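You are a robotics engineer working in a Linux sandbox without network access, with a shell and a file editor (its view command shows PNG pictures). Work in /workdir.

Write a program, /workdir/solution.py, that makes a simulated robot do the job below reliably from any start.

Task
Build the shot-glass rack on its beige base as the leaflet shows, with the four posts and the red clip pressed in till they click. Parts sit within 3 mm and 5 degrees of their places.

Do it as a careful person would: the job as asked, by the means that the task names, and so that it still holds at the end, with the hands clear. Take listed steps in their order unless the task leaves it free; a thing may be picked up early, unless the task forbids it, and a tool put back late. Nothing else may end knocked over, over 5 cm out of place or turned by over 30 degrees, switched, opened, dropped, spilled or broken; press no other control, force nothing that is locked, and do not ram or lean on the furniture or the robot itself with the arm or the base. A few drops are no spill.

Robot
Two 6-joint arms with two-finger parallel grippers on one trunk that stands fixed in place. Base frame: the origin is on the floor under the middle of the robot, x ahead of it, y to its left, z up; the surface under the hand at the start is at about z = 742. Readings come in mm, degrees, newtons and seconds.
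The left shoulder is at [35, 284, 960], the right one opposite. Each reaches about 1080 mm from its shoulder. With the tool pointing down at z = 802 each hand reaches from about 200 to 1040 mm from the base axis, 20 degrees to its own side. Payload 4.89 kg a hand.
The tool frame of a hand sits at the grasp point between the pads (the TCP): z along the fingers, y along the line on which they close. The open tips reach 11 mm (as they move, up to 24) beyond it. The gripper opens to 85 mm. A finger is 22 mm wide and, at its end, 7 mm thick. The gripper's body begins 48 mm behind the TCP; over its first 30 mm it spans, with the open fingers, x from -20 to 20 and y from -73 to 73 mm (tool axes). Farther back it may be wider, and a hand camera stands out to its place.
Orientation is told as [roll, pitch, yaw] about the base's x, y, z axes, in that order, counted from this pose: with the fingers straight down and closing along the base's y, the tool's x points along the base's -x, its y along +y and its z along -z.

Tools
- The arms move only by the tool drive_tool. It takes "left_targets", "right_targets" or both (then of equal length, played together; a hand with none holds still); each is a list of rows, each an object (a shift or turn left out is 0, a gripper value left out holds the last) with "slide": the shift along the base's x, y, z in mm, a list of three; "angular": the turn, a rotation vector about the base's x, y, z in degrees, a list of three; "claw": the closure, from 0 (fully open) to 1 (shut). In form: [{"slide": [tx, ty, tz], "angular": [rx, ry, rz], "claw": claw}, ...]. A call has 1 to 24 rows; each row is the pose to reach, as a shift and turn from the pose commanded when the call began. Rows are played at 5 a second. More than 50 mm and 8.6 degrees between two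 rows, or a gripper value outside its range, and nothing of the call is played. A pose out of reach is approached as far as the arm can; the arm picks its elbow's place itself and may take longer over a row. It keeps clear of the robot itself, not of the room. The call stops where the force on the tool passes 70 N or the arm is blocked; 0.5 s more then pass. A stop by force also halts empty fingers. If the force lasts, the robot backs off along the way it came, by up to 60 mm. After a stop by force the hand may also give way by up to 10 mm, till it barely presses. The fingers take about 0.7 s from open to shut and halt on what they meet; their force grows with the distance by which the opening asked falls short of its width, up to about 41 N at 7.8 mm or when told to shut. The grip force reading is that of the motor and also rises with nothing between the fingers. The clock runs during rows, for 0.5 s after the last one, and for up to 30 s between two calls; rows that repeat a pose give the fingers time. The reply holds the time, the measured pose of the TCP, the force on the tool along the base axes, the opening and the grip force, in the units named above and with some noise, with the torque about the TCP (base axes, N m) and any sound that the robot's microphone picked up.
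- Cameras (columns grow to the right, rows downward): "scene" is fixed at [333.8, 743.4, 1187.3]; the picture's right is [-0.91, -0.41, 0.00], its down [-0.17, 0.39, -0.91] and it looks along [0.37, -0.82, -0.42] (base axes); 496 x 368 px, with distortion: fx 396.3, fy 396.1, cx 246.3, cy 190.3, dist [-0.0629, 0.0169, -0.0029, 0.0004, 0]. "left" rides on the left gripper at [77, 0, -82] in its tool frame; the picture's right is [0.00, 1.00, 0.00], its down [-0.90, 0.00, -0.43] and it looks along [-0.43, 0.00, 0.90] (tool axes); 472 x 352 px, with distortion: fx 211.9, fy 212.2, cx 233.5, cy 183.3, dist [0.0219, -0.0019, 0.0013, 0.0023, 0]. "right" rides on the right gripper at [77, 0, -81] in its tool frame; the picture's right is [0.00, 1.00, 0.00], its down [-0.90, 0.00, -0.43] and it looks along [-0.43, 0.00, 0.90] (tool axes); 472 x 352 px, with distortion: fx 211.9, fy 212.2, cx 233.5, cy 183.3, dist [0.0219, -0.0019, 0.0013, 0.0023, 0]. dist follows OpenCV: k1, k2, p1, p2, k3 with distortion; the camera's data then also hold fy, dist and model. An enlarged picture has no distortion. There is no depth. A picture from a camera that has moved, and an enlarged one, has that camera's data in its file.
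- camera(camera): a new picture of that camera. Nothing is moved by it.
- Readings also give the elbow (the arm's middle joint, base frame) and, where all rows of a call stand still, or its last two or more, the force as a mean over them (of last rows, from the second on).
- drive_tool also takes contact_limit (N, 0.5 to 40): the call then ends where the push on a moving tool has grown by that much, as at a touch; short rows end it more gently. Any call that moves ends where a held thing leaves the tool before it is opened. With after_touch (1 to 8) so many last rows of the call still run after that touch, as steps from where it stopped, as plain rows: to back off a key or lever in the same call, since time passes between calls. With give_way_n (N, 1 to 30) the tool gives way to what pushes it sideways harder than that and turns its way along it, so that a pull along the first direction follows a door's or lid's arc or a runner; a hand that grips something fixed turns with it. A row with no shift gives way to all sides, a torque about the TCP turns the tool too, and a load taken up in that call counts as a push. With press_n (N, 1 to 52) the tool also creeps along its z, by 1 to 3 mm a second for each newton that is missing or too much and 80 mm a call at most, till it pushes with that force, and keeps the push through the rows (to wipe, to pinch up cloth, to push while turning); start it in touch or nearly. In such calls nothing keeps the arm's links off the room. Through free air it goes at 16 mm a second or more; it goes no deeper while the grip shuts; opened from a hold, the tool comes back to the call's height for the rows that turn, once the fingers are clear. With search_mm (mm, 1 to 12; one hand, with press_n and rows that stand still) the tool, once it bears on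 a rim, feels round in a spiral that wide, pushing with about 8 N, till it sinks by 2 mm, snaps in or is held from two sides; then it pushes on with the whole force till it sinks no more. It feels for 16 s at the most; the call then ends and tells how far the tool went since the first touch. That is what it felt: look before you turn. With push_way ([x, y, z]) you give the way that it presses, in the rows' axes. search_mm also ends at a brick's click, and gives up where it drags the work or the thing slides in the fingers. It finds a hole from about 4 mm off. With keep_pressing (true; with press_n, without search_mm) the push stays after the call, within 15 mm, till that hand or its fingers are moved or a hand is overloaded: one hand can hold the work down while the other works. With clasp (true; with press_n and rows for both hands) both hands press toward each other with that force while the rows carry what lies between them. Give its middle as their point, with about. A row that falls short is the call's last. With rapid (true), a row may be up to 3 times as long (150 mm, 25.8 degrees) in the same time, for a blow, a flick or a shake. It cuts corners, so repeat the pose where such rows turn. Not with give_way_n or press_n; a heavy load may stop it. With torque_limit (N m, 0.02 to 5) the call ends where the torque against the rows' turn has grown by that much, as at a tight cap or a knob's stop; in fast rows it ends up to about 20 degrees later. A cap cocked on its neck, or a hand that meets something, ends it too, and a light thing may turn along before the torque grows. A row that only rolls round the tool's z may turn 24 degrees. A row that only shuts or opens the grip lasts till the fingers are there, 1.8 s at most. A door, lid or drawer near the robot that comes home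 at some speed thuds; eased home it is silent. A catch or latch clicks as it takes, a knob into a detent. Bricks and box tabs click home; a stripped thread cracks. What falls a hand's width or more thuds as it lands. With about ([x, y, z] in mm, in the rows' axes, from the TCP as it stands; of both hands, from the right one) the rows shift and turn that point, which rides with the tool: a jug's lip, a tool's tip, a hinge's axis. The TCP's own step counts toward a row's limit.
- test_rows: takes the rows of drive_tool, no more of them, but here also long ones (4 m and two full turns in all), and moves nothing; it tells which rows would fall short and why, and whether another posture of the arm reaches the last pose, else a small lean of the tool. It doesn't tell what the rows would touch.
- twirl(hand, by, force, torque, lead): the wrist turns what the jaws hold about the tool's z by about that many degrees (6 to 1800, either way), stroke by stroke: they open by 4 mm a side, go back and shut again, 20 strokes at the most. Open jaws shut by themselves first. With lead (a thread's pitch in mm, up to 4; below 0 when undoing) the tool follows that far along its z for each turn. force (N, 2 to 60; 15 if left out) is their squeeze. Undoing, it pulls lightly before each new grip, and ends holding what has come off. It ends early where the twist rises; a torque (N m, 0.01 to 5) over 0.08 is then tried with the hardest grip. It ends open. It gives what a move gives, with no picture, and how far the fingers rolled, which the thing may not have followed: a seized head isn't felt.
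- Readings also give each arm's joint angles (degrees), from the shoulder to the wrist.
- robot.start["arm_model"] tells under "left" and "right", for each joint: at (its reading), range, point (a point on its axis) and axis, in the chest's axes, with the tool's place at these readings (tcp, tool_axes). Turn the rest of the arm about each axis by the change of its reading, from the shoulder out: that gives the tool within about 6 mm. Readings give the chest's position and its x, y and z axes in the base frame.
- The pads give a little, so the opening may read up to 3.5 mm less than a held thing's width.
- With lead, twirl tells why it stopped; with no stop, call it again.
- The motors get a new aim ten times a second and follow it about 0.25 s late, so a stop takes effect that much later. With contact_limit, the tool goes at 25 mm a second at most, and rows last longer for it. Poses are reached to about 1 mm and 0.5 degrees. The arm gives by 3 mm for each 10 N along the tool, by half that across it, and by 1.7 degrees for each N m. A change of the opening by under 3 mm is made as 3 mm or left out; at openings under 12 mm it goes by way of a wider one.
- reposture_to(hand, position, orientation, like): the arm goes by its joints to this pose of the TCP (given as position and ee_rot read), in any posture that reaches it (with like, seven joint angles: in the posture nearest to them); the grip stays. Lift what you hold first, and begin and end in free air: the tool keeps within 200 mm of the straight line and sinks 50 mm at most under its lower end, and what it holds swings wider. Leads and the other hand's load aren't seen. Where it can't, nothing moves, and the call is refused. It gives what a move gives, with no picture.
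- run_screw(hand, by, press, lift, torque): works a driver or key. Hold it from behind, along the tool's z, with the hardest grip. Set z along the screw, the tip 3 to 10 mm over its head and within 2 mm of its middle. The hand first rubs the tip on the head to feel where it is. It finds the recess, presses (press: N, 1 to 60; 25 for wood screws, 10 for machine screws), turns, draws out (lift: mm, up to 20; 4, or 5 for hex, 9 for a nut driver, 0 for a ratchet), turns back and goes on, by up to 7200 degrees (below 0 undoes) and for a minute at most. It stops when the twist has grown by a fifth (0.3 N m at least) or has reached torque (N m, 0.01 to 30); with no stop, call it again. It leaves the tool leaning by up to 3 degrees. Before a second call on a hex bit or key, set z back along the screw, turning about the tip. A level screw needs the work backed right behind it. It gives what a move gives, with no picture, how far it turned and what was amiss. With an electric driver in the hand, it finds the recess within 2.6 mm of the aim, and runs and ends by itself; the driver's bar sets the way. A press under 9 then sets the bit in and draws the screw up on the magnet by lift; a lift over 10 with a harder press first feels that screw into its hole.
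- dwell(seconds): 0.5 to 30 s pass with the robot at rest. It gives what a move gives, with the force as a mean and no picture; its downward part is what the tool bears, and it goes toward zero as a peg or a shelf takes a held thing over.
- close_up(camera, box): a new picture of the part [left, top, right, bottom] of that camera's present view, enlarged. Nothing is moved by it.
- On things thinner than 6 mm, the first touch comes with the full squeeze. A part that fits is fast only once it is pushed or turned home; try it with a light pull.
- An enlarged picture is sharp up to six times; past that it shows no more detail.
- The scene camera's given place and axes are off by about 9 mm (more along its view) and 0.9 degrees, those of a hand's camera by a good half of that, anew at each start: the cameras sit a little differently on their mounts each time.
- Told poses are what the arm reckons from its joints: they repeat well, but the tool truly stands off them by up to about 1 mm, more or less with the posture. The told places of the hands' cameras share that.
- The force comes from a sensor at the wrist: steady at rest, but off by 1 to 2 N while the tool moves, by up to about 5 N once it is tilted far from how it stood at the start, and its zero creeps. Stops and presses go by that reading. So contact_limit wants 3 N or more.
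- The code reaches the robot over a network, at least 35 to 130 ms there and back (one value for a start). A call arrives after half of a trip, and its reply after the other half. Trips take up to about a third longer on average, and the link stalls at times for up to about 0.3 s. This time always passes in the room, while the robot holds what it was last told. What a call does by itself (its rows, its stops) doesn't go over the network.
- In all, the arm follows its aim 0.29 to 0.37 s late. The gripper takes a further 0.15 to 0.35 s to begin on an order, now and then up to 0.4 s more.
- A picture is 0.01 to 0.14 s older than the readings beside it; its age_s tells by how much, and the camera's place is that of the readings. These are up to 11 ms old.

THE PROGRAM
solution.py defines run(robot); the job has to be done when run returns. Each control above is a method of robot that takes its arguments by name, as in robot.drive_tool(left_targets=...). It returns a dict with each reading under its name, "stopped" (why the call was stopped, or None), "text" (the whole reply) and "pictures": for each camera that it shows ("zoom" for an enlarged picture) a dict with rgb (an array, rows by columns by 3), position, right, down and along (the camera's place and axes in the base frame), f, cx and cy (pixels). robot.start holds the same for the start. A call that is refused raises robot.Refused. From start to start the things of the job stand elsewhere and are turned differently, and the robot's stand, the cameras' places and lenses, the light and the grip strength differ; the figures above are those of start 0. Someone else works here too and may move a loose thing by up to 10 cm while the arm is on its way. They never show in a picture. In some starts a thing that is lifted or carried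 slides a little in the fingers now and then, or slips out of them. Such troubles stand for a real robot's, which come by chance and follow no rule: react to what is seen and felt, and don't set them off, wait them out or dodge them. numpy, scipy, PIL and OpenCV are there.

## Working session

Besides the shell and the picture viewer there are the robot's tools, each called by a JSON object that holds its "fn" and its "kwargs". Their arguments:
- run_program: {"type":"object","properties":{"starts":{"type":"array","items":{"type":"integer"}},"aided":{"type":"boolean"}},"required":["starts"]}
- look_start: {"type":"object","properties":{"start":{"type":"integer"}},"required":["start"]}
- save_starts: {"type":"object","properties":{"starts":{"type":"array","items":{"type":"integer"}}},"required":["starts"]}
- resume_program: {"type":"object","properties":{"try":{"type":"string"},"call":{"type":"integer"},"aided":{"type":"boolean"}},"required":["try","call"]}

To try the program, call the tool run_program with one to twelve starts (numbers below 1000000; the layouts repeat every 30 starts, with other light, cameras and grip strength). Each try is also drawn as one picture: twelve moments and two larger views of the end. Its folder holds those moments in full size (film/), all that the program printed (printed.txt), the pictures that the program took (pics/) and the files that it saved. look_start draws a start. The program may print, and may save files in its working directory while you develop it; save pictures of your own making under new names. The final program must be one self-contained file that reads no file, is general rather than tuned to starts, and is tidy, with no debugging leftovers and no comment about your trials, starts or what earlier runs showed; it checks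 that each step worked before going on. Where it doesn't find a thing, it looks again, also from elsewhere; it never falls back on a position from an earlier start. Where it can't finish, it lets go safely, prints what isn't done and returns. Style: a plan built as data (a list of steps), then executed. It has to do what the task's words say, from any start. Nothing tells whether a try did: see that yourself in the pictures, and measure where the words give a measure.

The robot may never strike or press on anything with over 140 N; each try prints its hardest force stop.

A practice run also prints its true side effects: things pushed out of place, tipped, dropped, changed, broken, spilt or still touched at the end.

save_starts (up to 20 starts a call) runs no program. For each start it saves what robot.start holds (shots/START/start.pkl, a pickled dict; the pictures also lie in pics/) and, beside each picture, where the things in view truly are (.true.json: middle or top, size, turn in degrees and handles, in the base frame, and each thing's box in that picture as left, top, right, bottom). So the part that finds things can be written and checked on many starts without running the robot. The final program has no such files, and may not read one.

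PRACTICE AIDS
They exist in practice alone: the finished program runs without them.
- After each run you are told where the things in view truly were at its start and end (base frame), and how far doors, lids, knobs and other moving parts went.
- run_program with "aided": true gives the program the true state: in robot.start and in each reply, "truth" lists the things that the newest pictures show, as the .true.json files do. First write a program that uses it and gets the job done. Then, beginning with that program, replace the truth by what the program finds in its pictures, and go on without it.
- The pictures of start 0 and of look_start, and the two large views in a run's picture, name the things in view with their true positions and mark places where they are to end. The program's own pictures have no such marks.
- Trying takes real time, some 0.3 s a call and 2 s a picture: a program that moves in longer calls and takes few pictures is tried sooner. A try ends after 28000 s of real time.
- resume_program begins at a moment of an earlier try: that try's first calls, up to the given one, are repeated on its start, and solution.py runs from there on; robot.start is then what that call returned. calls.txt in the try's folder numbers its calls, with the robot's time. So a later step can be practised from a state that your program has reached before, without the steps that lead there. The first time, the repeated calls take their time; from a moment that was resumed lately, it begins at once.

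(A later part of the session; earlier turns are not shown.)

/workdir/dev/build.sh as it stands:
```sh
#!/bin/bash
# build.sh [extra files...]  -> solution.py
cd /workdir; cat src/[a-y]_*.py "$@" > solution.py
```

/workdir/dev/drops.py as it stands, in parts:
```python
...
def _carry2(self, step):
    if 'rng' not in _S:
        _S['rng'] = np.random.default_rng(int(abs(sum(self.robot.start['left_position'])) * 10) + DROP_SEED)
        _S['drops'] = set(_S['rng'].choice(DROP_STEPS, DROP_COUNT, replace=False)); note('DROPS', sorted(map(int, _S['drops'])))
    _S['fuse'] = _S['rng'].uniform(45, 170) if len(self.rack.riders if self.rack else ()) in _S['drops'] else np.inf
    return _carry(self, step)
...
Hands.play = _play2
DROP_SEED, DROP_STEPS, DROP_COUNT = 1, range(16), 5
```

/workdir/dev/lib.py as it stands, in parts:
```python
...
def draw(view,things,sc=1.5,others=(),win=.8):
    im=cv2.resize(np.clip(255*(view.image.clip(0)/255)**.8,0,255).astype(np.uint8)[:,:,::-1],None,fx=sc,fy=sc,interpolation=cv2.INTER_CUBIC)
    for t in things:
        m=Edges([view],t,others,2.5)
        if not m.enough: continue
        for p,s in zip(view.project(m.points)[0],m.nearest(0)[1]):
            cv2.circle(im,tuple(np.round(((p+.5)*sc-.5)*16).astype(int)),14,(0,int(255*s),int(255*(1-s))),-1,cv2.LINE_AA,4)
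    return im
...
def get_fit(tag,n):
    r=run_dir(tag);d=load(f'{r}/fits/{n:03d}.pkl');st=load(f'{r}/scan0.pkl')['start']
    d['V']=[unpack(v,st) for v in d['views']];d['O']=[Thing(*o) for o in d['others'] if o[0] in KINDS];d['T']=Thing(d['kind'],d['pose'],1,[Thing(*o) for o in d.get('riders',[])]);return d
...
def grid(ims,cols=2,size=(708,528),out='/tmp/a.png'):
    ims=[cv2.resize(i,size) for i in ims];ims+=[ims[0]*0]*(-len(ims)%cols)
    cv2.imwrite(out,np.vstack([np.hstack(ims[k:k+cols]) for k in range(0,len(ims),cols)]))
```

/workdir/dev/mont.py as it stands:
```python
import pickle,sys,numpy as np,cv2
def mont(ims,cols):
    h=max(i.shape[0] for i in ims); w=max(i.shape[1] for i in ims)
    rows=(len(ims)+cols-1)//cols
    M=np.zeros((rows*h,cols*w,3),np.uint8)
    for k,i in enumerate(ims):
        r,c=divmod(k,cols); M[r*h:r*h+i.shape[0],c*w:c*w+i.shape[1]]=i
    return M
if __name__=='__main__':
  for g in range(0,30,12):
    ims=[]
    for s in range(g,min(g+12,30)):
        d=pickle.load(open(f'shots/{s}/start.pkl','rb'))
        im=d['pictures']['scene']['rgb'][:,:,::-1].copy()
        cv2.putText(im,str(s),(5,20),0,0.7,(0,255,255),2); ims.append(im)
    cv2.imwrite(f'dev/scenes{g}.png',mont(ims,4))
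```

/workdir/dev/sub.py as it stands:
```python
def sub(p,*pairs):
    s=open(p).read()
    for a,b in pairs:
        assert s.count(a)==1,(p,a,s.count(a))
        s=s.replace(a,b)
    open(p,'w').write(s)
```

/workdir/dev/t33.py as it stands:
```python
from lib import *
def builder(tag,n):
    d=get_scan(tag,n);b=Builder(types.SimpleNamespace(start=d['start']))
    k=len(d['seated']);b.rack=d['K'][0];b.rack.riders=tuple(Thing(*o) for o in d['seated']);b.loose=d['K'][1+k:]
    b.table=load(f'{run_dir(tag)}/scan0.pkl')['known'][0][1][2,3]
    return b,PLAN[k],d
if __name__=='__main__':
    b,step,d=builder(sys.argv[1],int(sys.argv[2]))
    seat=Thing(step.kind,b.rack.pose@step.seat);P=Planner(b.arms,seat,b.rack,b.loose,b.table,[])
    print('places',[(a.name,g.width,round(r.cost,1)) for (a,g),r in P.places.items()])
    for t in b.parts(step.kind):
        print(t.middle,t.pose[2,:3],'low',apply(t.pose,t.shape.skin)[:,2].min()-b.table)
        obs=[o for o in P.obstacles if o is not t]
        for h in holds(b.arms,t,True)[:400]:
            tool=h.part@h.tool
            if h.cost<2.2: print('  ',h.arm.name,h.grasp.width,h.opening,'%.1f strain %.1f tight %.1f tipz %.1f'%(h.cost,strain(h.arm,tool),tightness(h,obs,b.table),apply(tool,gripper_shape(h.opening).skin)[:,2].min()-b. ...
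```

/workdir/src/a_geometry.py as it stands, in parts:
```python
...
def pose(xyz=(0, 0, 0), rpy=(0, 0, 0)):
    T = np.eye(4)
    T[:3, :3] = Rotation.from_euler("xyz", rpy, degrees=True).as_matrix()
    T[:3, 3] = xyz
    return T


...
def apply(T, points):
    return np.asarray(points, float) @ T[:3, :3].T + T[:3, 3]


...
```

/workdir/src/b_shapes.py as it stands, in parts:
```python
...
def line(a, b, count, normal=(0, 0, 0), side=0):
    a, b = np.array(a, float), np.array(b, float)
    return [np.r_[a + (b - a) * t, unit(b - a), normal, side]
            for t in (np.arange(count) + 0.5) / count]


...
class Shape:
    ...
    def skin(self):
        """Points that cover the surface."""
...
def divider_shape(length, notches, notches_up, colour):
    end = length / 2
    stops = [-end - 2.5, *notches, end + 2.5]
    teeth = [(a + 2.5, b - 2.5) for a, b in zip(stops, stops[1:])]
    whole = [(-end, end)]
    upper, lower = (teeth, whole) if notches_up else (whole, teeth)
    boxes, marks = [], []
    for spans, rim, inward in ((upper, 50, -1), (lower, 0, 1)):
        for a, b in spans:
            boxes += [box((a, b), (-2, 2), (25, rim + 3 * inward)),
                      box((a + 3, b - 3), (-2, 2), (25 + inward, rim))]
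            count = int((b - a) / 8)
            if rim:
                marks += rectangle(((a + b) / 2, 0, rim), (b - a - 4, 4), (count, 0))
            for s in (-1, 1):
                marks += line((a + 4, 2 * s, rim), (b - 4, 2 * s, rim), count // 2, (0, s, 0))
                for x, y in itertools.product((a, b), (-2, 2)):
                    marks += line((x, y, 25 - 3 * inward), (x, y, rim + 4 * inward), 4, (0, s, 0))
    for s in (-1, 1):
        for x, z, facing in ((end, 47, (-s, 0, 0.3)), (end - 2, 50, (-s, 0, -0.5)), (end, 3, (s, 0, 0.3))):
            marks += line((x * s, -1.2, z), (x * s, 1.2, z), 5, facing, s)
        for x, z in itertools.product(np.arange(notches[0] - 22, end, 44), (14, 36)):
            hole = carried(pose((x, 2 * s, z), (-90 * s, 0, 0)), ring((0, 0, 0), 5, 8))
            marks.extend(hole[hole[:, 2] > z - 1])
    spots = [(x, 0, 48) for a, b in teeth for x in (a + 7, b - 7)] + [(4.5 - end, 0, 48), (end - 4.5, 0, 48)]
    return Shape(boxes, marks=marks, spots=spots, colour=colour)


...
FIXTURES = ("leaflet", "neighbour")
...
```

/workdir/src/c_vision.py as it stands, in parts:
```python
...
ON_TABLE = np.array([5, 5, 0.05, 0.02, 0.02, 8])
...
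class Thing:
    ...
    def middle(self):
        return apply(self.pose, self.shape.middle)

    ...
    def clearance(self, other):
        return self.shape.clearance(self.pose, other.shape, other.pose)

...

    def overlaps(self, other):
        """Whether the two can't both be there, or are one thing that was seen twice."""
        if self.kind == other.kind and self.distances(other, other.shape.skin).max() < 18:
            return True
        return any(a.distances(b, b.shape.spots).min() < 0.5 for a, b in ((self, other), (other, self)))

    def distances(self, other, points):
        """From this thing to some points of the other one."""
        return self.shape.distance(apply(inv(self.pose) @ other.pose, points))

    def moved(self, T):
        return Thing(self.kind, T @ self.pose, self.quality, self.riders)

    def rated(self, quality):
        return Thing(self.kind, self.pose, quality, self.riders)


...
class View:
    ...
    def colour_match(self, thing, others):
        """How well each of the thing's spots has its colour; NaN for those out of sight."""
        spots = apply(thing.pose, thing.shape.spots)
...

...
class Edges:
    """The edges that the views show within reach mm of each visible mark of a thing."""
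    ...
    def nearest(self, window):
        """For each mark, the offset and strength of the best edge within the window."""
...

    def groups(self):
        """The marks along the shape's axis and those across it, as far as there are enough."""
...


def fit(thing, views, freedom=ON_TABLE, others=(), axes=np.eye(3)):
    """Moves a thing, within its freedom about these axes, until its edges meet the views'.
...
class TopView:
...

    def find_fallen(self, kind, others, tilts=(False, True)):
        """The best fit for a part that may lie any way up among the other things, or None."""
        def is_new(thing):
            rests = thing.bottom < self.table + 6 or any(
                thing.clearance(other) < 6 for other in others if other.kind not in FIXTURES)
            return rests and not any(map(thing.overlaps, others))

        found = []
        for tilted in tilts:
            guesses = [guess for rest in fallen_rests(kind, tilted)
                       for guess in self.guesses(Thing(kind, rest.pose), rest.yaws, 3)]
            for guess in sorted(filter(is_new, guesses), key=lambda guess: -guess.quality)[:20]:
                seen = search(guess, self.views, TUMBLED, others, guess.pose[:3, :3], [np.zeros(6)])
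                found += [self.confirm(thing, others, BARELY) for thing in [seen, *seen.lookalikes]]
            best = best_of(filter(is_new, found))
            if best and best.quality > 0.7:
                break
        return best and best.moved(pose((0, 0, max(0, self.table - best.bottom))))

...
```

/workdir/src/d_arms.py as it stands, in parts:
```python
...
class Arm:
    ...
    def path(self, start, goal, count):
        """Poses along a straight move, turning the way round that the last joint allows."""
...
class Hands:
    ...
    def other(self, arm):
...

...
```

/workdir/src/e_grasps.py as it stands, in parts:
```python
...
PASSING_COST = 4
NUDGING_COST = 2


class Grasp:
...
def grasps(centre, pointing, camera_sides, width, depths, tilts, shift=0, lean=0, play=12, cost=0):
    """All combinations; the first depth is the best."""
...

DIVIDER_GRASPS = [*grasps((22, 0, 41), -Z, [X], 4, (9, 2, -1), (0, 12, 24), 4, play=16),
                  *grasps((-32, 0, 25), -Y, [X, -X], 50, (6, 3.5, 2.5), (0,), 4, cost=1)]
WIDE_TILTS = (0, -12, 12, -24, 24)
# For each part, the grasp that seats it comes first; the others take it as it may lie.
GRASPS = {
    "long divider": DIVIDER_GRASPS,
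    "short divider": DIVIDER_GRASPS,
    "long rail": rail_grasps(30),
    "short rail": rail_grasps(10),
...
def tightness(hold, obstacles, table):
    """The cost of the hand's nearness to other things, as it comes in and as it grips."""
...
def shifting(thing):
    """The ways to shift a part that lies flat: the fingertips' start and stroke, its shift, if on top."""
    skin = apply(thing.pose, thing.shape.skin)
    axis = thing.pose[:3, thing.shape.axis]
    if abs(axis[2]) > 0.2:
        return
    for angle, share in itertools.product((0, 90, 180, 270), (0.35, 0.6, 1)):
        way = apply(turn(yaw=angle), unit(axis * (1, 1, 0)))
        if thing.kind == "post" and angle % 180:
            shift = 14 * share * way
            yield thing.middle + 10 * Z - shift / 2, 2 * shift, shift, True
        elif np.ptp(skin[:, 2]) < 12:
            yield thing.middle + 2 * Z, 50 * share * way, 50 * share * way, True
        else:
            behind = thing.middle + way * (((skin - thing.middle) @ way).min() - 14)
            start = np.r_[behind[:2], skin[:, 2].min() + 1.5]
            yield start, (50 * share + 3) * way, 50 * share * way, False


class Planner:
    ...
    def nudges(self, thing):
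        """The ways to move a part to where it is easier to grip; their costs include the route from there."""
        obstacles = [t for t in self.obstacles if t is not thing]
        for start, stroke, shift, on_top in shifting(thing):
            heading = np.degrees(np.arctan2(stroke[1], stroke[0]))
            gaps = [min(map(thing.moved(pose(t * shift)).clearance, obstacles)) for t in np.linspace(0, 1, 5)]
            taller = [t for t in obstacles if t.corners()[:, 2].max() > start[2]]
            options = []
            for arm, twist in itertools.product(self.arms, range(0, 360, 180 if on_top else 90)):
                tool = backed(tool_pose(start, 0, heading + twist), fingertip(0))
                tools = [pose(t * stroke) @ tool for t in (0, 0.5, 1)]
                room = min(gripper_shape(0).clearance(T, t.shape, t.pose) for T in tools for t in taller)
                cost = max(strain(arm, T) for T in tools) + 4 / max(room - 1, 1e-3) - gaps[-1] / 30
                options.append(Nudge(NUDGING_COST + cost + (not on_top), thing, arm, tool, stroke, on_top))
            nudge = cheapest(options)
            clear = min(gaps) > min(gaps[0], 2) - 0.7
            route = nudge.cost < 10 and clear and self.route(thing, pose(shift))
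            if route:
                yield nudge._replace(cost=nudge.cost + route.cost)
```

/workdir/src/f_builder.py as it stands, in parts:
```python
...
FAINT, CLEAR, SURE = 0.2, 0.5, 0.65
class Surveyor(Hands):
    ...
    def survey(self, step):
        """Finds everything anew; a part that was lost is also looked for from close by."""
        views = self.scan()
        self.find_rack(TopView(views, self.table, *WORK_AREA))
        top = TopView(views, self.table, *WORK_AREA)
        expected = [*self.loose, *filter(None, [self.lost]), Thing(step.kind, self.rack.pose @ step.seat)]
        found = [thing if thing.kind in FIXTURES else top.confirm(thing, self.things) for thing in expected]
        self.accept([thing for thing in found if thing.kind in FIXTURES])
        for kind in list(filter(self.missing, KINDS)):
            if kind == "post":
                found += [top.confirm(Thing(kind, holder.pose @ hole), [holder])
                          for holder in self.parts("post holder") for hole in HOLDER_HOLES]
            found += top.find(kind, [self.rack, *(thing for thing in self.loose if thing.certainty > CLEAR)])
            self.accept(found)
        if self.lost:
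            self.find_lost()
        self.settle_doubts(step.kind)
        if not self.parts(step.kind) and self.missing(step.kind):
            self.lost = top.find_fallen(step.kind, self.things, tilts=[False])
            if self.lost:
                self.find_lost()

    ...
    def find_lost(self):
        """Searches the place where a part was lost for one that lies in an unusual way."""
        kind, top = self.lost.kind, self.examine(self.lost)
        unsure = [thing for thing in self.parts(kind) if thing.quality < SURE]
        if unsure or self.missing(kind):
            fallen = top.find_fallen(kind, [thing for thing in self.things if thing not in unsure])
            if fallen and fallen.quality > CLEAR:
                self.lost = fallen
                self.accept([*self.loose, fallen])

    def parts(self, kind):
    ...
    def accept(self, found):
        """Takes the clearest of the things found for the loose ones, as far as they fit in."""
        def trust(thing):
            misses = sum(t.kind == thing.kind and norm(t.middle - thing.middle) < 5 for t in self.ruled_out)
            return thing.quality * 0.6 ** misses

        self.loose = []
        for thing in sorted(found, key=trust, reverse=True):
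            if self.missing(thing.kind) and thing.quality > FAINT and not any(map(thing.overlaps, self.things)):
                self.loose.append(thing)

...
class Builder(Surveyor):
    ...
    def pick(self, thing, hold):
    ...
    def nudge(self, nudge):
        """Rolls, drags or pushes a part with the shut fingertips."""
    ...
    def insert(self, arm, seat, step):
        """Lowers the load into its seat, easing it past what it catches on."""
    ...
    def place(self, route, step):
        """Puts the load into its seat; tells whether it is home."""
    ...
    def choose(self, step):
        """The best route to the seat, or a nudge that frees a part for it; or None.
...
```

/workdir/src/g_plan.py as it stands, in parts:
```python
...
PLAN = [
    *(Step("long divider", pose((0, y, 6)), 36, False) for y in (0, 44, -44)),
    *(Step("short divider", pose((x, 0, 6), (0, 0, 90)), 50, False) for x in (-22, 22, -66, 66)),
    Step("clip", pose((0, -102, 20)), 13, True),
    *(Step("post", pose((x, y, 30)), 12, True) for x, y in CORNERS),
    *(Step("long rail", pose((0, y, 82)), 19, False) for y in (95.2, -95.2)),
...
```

View /tmp/a.png

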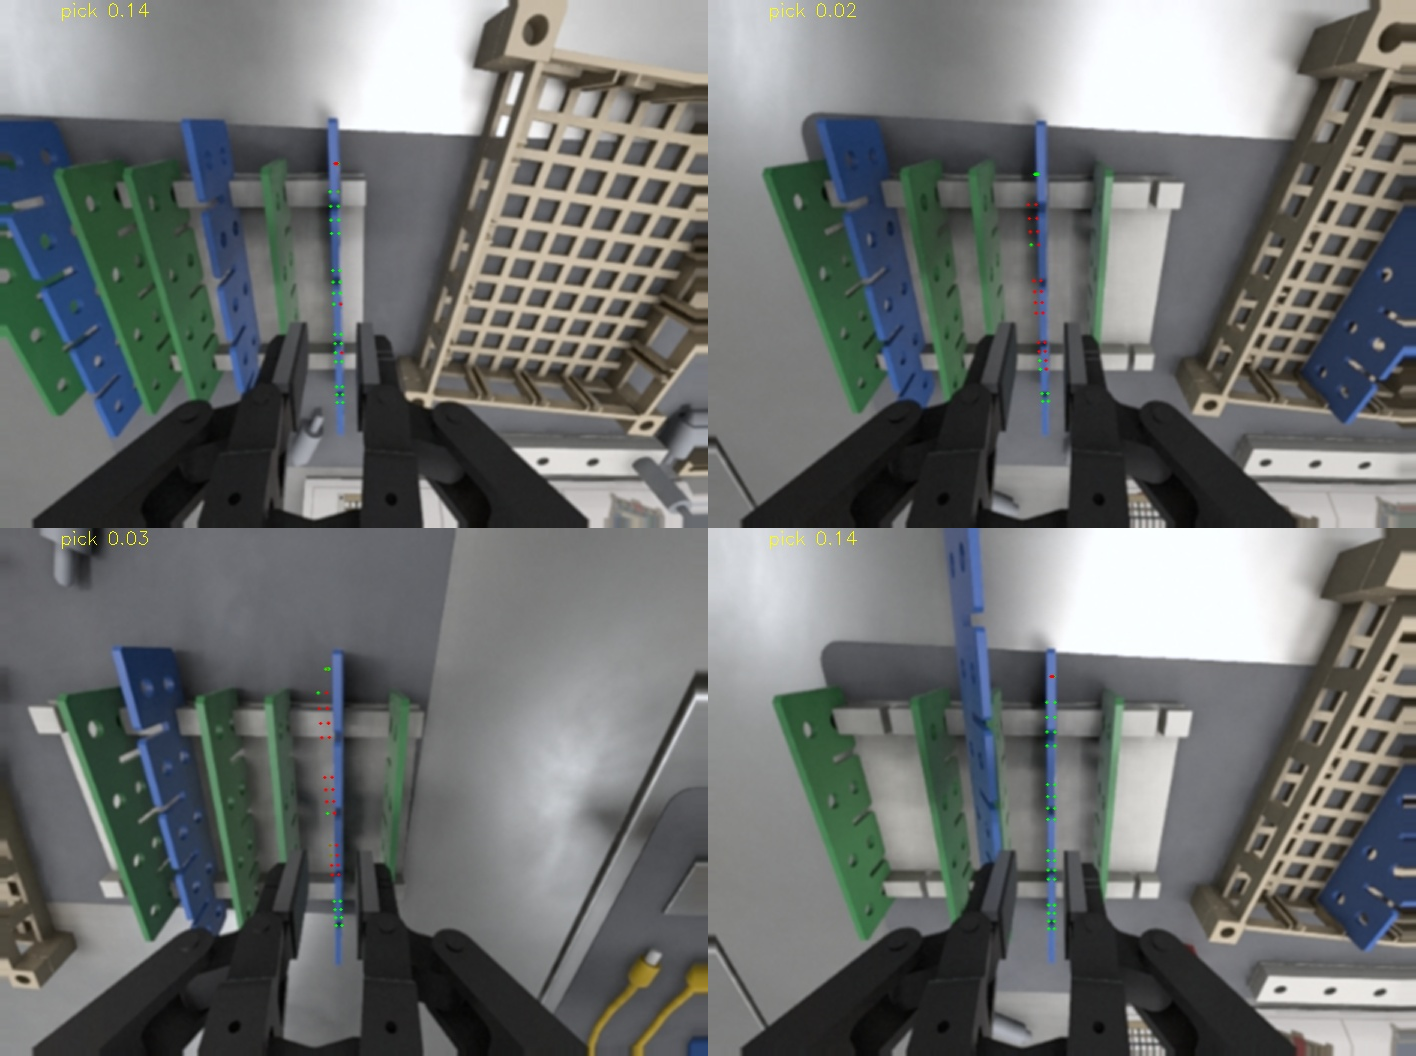

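```bash
cd /workdir/dev && cat > t38.py <<'E'
from lib import *
ims=[]
for a in sys.argv[1:]:
    tag,n=a.split(':');d=get_fit(tag,int(n));T,V,O=d['T'],d['V'],d['O']
    r=fit(T,V,ON_TABLE,O,d['axes']);e=Edges(V,T,O,2.5)
    print(a,'q',r.quality,(r.middle-T.middle)@d['axes'],'marks',e.count,(~e.lengthwise).sum(),'colour',V[0].colour_match(T,O), 'eye',apply(inv(T.pose),V[0].eye))
    print('  cross',apply(inv(T.pose),e.points[~e.lengthwise])[:,[0,2]].round().tolist())
    e=Edges(V,r,O,2.5)
    if e.enough: print('  after',e.count,[e.nearest(0)[1][g].mean() for g in e.groups()])
    ims.append(draw(V[0],[T],1.5,O))
grid(ims)
E
python t38.py 018_start22:1 018_start22:11 018_start22:15 018_start22:29 015_start22:1
```

```text
018_start22:1 q 0 [0. 0. 0.] marks 34 0 colour [ nan 0.62 0.68 0.63 0.67 0.77 0.89 0.89 0.73 0.75  nan 0.74] eye [105.92  -8.12 214.31]
  cross []
018_start22:11 q 0 [0. 0. 0.] marks 34 0 colour [ nan 0.93 0.95 0.94 0.9  0.9  0.95 0.93 0.83 0.87  nan 0.83] eye [106.25  -8.08 214.38]
  cross []
018_start22:15 q 0 [0. 0. 0.] marks 32 0 colour [ nan 0.92 0.96 0.95 0.94 0.91 0.91 0.9  0.86 0.66  nan 0.65] eye [105.65  -6.4  213.17]
  cross []
018_start22:29 q 0 [0. 0. 0.] marks 34 0 colour [ nan 0.91 0.93 0.91 0.88 0.88 0.9  0.88 0.76 0.78  nan 0.81] eye [106.79  -3.6  213.62]
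  cross []
015_start22:1 q 0 [0. 0. 0.] marks 32 0 colour [ nan 0.91 0.94 0.92 0.89 0.86 0.87 0.84 0.69 0.84  nan 0.83] eye [106.52  -8.09 213.62]
  cross []
```

```bash
cd /workdir && cat > /tmp/e.py <<'E'
import sys; sys.path.insert(0,'/workdir/dev')
from sub import sub
sub('/workdir/src/b_shapes.py',
('''        for x, z, facing in ((end, 47, (-s, 0, 0.3)), (end - 2, 50, (-s, 0, -0.5)), (end, 3, (s, 0, 0.3))):
            marks += line((x * s, -1.2, z), (x * s, 1.2, z), 5, facing, s)
''','''        for x, z, out, up in ((end, 47, -1, 0.33), (end - 2, 50, -1, -0.5), (end, 3, 1, 0.33)):
            marks += line((x * s, -1.2, z), (x * s, 1.2, z), 5, (out * s, 0, up), s)
'''))
sub('/workdir/src/c_vision.py',
('''    def overlaps(self, other):
        """Whether the two can't both be there, or are one thing that was seen twice."""
        if self.kind == other.kind and self.distances(other, other.shape.skin).max() < 18:
            return True
        return any(a.distances(b, b.shape.spots).min() < 0.5 for a, b in ((self, other), (other, self)))
''','''    def repeats(self, other):
        """Whether the two are one thing that was seen twice."""
        return self.kind == other.kind and self.distances(other, other.shape.skin).max() < 18

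    def overlaps(self, other):
        """Whether the two can't both be there."""
        inside = (a.distances(b, b.shape.spots).min() < 0.5 for a, b in ((self, other), (other, self)))
        return self.repeats(other) or any(inside)
'''),
('''    def find_fallen(self, kind, others, tilts=(False, True)):
        """The best fit for a part that may lie any way up among the other things, or None."""
''','''    def find_fallen(self, kind, others, tilts=(False, True), known=()):
        """The best fit for a part that lies any way up among the others and is not known yet; or None."""
'''),
('''            return rests and not any(map(thing.overlaps, others))
''','''            return rests and not any(map(thing.overlaps, others)) and not any(map(thing.repeats, known))
'''))
sub('/workdir/src/f_builder.py',
('''            fallen = top.find_fallen(kind, [thing for thing in self.things if thing not in unsure])
''','''            standing = [thing for thing in unsure if thing.pose[2, 2] > 0.999]
            fallen = top.find_fallen(kind, [t for t in self.things if t not in unsure], known=standing)
'''))
E
python /tmp/e.py; cd dev; python t38.py 018_start22:1 018_start22:11 018_start22:15 018_start22:29 015_start22:1 | grep -v cross; grep -n " lost " ../runs/018_start22/log.txt | awk '{print NR-1, $0}' | cut -c1-120 | tail -10;  grep " base " ../runs/018_start22/log.txt | grep -v fit | grep -o "#[0-9]* base\|dhol[^;]*" | paste - - | tr '\n' ';'
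```

```text
018_start22:1 q 0.7142857142857143 [ 0.57 -1.66  0.  ] marks 39 5 colour [ nan 0.62 0.68 0.63 0.67 0.77 0.89 0.89 0.73 0.75  nan 0.74] eye [105.92  -8.12 214.31]
  after 39 [np.float32(0.87564075), np.float32(1.0)]
018_start22:11 q 0.75 [-0.38 -0.23  0.  ] marks 39 5 colour [ nan 0.93 0.95 0.94 0.9  0.9  0.95 0.93 0.83 0.87  nan 0.83] eye [106.25  -8.08 214.38]
  after 39 [np.float32(0.99686337), np.float32(1.0)]
018_start22:15 q 0.8197949727376302 [-3.21 -0.48  0.  ] marks 37 5 colour [ nan 0.92 0.96 0.95 0.94 0.91 0.91 0.9  0.86 0.66  nan 0.65] eye [105.65  -6.4  213.17]
  after 42 [np.float32(0.875), np.float32(0.983754)]
018_start22:29 q 0.8333333333333334 [-0.54 -0.15  0.  ] marks 44 10 colour [ nan 0.91 0.93 0.91 0.88 0.88 0.9  0.88 0.76 0.78  nan 0.81] eye [106.79  -3.6  213.62]
  after 44 [np.float32(0.9411765), np.float32(1.0)]
015_start22:1 q 0.75 [0.1  0.78 0.  ] marks 38 6 colour [ nan 0.91 0.94 0.92 0.89 0.86 0.87 0.84 0.69 0.84  nan 0.83] eye [106.52  -8.09 213.62]
  after 41 [np.float32(0.807804), np.float32(1.0)]
13 262: 1541 #690 lost short divider True [ 664.  -422.2  768.2] 0.53 [-0.1  0.9  0.5] [([666.0, -294.0, 763.0], 90, 14.
14 279: 1636 #726 lost short divider False [ 664.  -422.2  768.2] 0.53 [-0.1  0.9  0.5] [([666.0, -294.0, 763.0], 90, 14
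15 306: 1786 #789 lost short divider False [ 663.7 -424.2  758.2] 0.54 [0.  0.9 0.5] [([666.0, -294.0, 763.0], 90, 14.0)
16 312: 1868 #819 lost short divider False [ 663.7 -424.2  758.2] 0.54 [0.  0.9 0.5] [([666.0, -294.0, 763.0], 90, 14.0)
17 315: 1911 #826 lost short divider False [ 663.8 -421.5  755.8] 0.39 [-0.   1.  -0.2] [([666.0, -294.0, 763.0], 90, 14
18 321: 1994 #856 lost short divider True [ 664.1 -423.1  763.4] 0.83 [-0.  1.  0.] [([666.0, -294.0, 763.0], 90, 14.0),
19 349: 2143 #922 lost short divider False [ 666.2 -291.5  760.7] 0.45 [-0.   1.  -0.3] [([666.0, -294.0, 763.0], 90, 14
20 355: 2225 #952 lost short divider True [ 665.8 -292.6  763.8] 0.84 [-0.  1.  0.] [([666.0, -294.0, 763.0], 90, 14.0)]
21 419: 2451 #1066 lost post True [816.4  83.3 751.3] 0.79 [-1. -0.  0.] [([749.0, 25.0, 752.0], 90, -92.0), ([816.0, 83
22 564: 2889 #1301 lost long rail False [748.8 126.3 892.3] 1 [ 0. -0.  1.] [([746.0, 126.0, 749.0], 0, -1.0)]
#39 base	dhol 69 (661 -357);#75 base	dhol 82 (662 -355);#133 base	dhol 66 (661 -355);#169 base	dhol 67 (661 -356);#207 base	dhol 84 (662 -355);#250 base	#290 base;dhol 37 (662 -355)	#331 base;dhol 78 (662 -358)	#367 base;dhol 67 (662 -359)	#410 base;dhol 61 (662 -364)	#446 base;dhol 74 (662 -363)	#482 base;dhol 71 (662 -363)	#545 base;dhol 34 (663 -365)	#623 base;#690 base	#733 base;#789 base	#826 base;#856 base	dhol 29 (663 -364);#922 base	#952 base;dhol 36 (662 -366)	#1066 base;dhol 76 (662 -364)	#1301 base;dhol 85 (662 -364)	;
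```

```bash
cd /workdir && cat > /tmp/e.py <<'E'
import sys; sys.path.insert(0,'/workdir/dev')
from sub import sub
sub('/workdir/src/e_grasps.py',
('''DIVIDER_GRASPS = [*grasps((22, 0, 41), -Z, [X], 4, (9, 2, -1), (0, 12, 24), 4, play=16),
                  *grasps((-32, 0, 25), -Y, [X, -X], 50, (6, 3.5, 2.5), (0,), 4, cost=1)]
WIDE_TILTS''','''def divider_grasps(near_end):
    return [*grasps((22, 0, 41), -Z, [X], 4, (9, 2, -1), (0, 12, 24), 4, play=16),
            *grasps((near_end, 0, 41), -Z, [X], 4, (2, -1), (0, 12, 24), 4, play=16, cost=3),
            *grasps((-32, 0, 25), -Y, [X, -X], 50, (6, 3.5, 2.5), (0,), 4, cost=1)]


WIDE_TILTS'''),
('''    "long divider": DIVIDER_GRASPS,
    "short divider": DIVIDER_GRASPS,
''','''    "long divider": divider_grasps(100),
    "short divider": divider_grasps(77),
'''),
('''        elif np.ptp(skin[:, 2]) < 12:
''','''        elif thing.kind.endswith("divider") and abs(thing.pose[2, 1]) > 0.8:
'''),
('''        """The ways to move a part to where it is easier to grip; their costs include the route from there."""
''','''        """The ways to move a part to where it is easier to grip, or at least lies more freely.

        Their costs include the route from there.
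        """
'''),
('''            clear = min(gaps) > min(gaps[0], 2) - 0.7
            route = nudge.cost < 10 and clear and self.route(thing, pose(shift))
            if route:
                yield nudge._replace(cost=nudge.cost + route.cost)
''','''            if nudge.cost < 10 and min(gaps) > min(gaps[0], 2) - 0.7:
                if route := self.route(thing, pose(shift)):
                    yield nudge._replace(cost=nudge.cost + route.cost)
                if gaps[-1] > gaps[0] + 3:
                    yield nudge._replace(cost=nudge.cost + LAST_RESORT_COST - gaps[-1] / 3)
'''),
('''NUDGING_COST = 2
''','''NUDGING_COST = 2
LAST_RESORT_COST = 30
'''))
sub('/workdir/src/f_builder.py',
('''        self.accept([thing for thing in found if thing.kind in FIXTURES])
''','''        found += [holder.rated(FAINT) for holder in self.parts("divider holder")]
        self.accept([thing for thing in found if thing.kind in FIXTURES])
'''),
('thing.quality > FAINT and not','thing.quality >= FAINT and not'))
E
python /tmp/e.py; cat > dev/t39.py <<'E'
# offline choose() on saved scans; part with the largest tilt is taken as lost
from t33 import *
from multiprocessing import Pool
def one(a):
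    tag,n=a.split(':');b,step,d=builder(tag,int(n));t0=time.time()
    ps=b.parts(step.kind)
    if not ps: return a+' none'
    b.lost=min(ps,key=lambda t:t.pose[2,2]);r=b.choose(step)
    sl=lambda h:np.degrees(np.arccos(np.clip(-(h.part@h.tool)[2,2],-1,1)))
    s=f'{a} {step.kind} {b.lost.middle.round()} {b.lost.pose[2,:3]} -> '
    if r is None: return s+'None'
    if isinstance(r,Nudge): return s+f'nudge {r.cost:.1f} {r.stroke.round()} top={r.on_top}'
    return s+'route %.1f %s%.0f at %s w%d open%d %s %s%.0f tight %.1f'%(r.cost,r.pick.arm.name,sl(r.pick),r.pick.grasp.frame[:3,3],r.pick.grasp.width,r.pick.opening,'>'*len(r.passings),r.place.arm.name,sl(r.place),tightness(r.pick,[t for t in b.things if t is not r.thing],b.table))+' %.0fs'%(time.time()-t0)
if __name__=='__main__':
    with Pool(2) as p:
        for r in p.imap(one,sys.argv[1:]): print(r,flush=True)
E
cd dev; python t39.py 018_start12:{5,6,10,11,15} 018_start19:{2,3} 018_start9:{2,3,5,9} 018_start22:{6,7,12} 018_start18:{3,4,5,6} 018_start7:1 017_start14:{1,2} 018_start14:0 018_start9:0
```

```text
018_start12:5 long divider [ 583. -267.  777.] [-0.    0.7   0.72] -> route 14.6 left44 at [100.   0.  41.] w4 open20  left0 tight 0.1 17s
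018_start12:6 long divider [ 582. -267.  777.] [-0.    0.7   0.72] -> route 13.8 right44 at [100.   0.  41.] w4 open20  right0 tight 0.2 22s
018_start12:10 long divider [ 600. -263.  777.] [0.   0.7  0.72] -> route 14.3 left44 at [100.   0.  41.] w4 open20  left0 tight 0.0 15s
018_start12:11 long divider [ 600. -263.  778.] [0.   0.69 0.72] -> route 14.2 left44 at [100.   0.  41.] w4 open20  left0 tight 0.0 23s
018_start12:15 long divider [ 571. -272.  777.] [0.   0.7  0.71] -> route 13.5 right45 at [100.   0.  41.] w4 open20  right0 tight 0.0 20s
018_start19:2 long divider [ 515. -242.  764.] [-0.  1. -0.] -> nudge 9.8 [ 1. 30.  0.] top=True
018_start19:3 long divider [ 517. -220.  755.] [ 0.   -0.88 -0.47] -> None
018_start9:2 long divider [ 569. -310.  780.] [-0.01  0.55  0.84] -> route 12.2 left33 at [100.   0.  41.] w4 open20  left0 tight 0.0 4s
018_start9:3 long divider [ 569. -312.  782.] [-0.02  0.63  0.77] -> route 13.3 left39 at [100.   0.  41.] w4 open20  left0 tight 0.0 5s
018_start9:5 long divider [ 570. -315.  782.] [-0.02  0.63  0.77] -> route 13.3 left39 at [100.   0.  41.] w4 open20  left0 tight 0.0 4s
018_start9:9 long divider [ 570. -320.  783.] [-0.05  0.57  0.82] -> route 12.5 left35 at [100.   0.  41.] w4 open20  left0 tight 0.0 4s
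018_start22:6 long divider [ 607. -372.  781.] [0.   0.64 0.77] -> route 8.7 right40 at [22.  0. 41.] w4 open20  right0 tight 0.6 5s
018_start22:7 long divider [ 609. -369.  784.] [0.03 0.46 0.89] -> route 3.7 right28 at [22.  0. 41.] w4 open20  right0 tight 0.0 1s
018_start22:12 long divider [ 616. -378.  782.] [0.13 0.5  0.86] -> route 11.0 right31 at [100.   0.  41.] w4 open20  right0 tight 0.0 4s
018_start18:3 short divider [ 612. -316.  780.] [-0.   -0.71 -0.71] -> route 15.1 right45 at [-32.   0.  25.] w50 open62 > left0 tight 2.0 4s
018_start18:4 short divider [ 604. -293.  771.] [ 0. -0.  1.] -> route 2.1 right0 at [22.  0. 41.] w4 open20  right0 tight 0.0 1s
018_start18:5 short divider [ 612. -315.  780.] [ 0.   -0.72 -0.7 ] -> route 14.9 right44 at [-32.   0.  25.] w50 open62 > left0 tight 1.9 3s
018_start18:6 short divider [ 644. -324.  777.] [-0.13  0.7   0.7 ] -> route 13.7 right45 at [77.  0. 41.] w4 open20  right0 tight 0.0 9s
018_start7:1 long divider [ 548. -200.  778.] [0.   0.71 0.71] -> route 15.7 right46 at [100.   0.  41.] w4 open20  right12 tight 0.0 16s
017_start14:1 long divider [567. -72. 771.] [-0. -0.  1.] -> route 2.4 right0 at [22.  0. 41.] w4 open20  right0 tight 0.0 2s
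017_start14:2 long divider [ 565. -208.  771.] [-0. -0.  1.] -> route 9.3 left0 at [100.   0.  41.] w4 open20  left0 tight 0.0 4s
018_start14:0 long divider [568. -71. 771.] [-0. -0.  1.] -> route 2.4 right0 at [22.  0. 41.] w4 open20  right0 tight 0.0 1s
018_start9:0 long divider [ 530. -374.  771.] [0. 0. 1.] -> route 1.9 right0 at [22.  0. 41.] w4 open20  right0 tight 0.0 1s
```

```bash
cd /workdir && cat > /tmp/e.py <<'E'
import sys; sys.path.insert(0,'/workdir/dev')
from sub import sub
sub('/workdir/src/f_builder.py',
('''        found += [holder.rated(FAINT) for holder in self.parts("divider holder")]
''','''        found += [thing.rated(FAINT) for thing in self.loose]
'''),
('''        """Finds everything anew; a part that was lost is also looked for from close by."""
''','''        """Finds everything anew; a part that was lost is also looked for from close by.

        What is no longer seen may be hidden, and stays in doubt until it is found elsewhere.
        """
'''))
E
python /tmp/e.py; cd dev; cat > /tmp/x.py <<'E'
import sys; sys.path.insert(0,'/workdir/dev')
from t33 import *
b,step,d=builder('018_start22',7);print([(t.kind,t.middle.round()) for t in b.loose if 'div' in t.kind])
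b,step,d=builder('018_start19',3);t=b.parts(step.kind)[0];obs=[o for o in b.things if o is not t]
print([(o.kind,round(t.clearance(o),1)) for o in obs if t.clearance(o)<30])
for start,stroke,shift,on in shifting(t):
    print(shift.round(),on,np.array([min(map(t.moved(pose(k*shift)).clearance,obs)) for k in np.linspace(0,1,5)]))
E
python /tmp/x.py
```

```text
[('long divider', array([ 609., -369.,  784.])), ('long divider', array([ 662., -325.,  771.])), ('divider holder', array([ 662., -358.,  751.])), ('short divider', array([ 664., -392.,  771.])), ('short divider', array([ 659., -291.,  771.])), ('short divider', array([ 666., -460.,  771.]))]
[('divider holder', np.float64(0.7)), ('post', np.float64(21.4)), ('post', np.float64(16.8))]
[17.  1.  0.] True [0.65 0.64 0.64 0.63 0.62]
[30.  1.  0.] True [0.65 0.64 0.63 0.62 0.6 ]
[50.  2.  0.] True [0.65 0.63 0.61 0.61 0.77]
[-1. 17.  0.] True [0.65 2.71 4.88 4.36 0.55]
[-1. 30.  0.] True [ 0.65  4.19  2.68 -2.95 -6.49]
[-2. 50.  0.] True [ 0.65  4.93 -4.18 -9.78 -9.58]
[-17.  -1.   0.] True [0.65 0.66 0.66 0.67 0.68]
[-30.  -1.   0.] True [0.65 0.66 0.67 0.69 0.7 ]
[-50.  -2.   0.] True [0.65 0.67 0.69 0.71 0.73]
[  1. -17.   0.] True [ 0.65 -1.41 -2.37 -2.85 -5.44]
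[  1. -30.   0.] True [ 0.65 -1.69 -3.44 -6.11 -7.05]
[  2. -50.   0.] True [ 0.65 -2.85 -7.06 -7.05 -7.05]
```

```bash
cd /workdir && cat > /tmp/e.py <<'E'
import sys; sys.path.insert(0,'/workdir/dev')
from sub import sub
sub('/workdir/src/e_grasps.py',
('''                if gaps[-1] > gaps[0] + 3:
                    yield nudge._replace(cost=nudge.cost + LAST_RESORT_COST - gaps[-1] / 3)
''','''                if max(gaps) > gaps[0] + 3:
                    yield nudge._replace(cost=nudge.cost + LAST_RESORT_COST - gaps[-1] / 3)
'''))
sub('/workdir/dev/drops.py',
('DROP_SEED, DROP_STEPS, DROP_COUNT = 1, range(16), 5','DROP_SEED, DROP_STEPS, DROP_COUNT = 2, range(7), 3\nPLAN = PLAN[:7]'),
('uniform(45, 170)','uniform(45, 140)'))
E
python /tmp/e.py; cd dev; python t39.py 018_start19:3; cd ..; dev/build.sh dev/debug.py dev/drops.py
```

```text
018_start19:3 long divider [ 517. -220.  755.] [ 0.   -0.88 -0.47] -> nudge 33.0 [-1. 17.  0.] top=True
```

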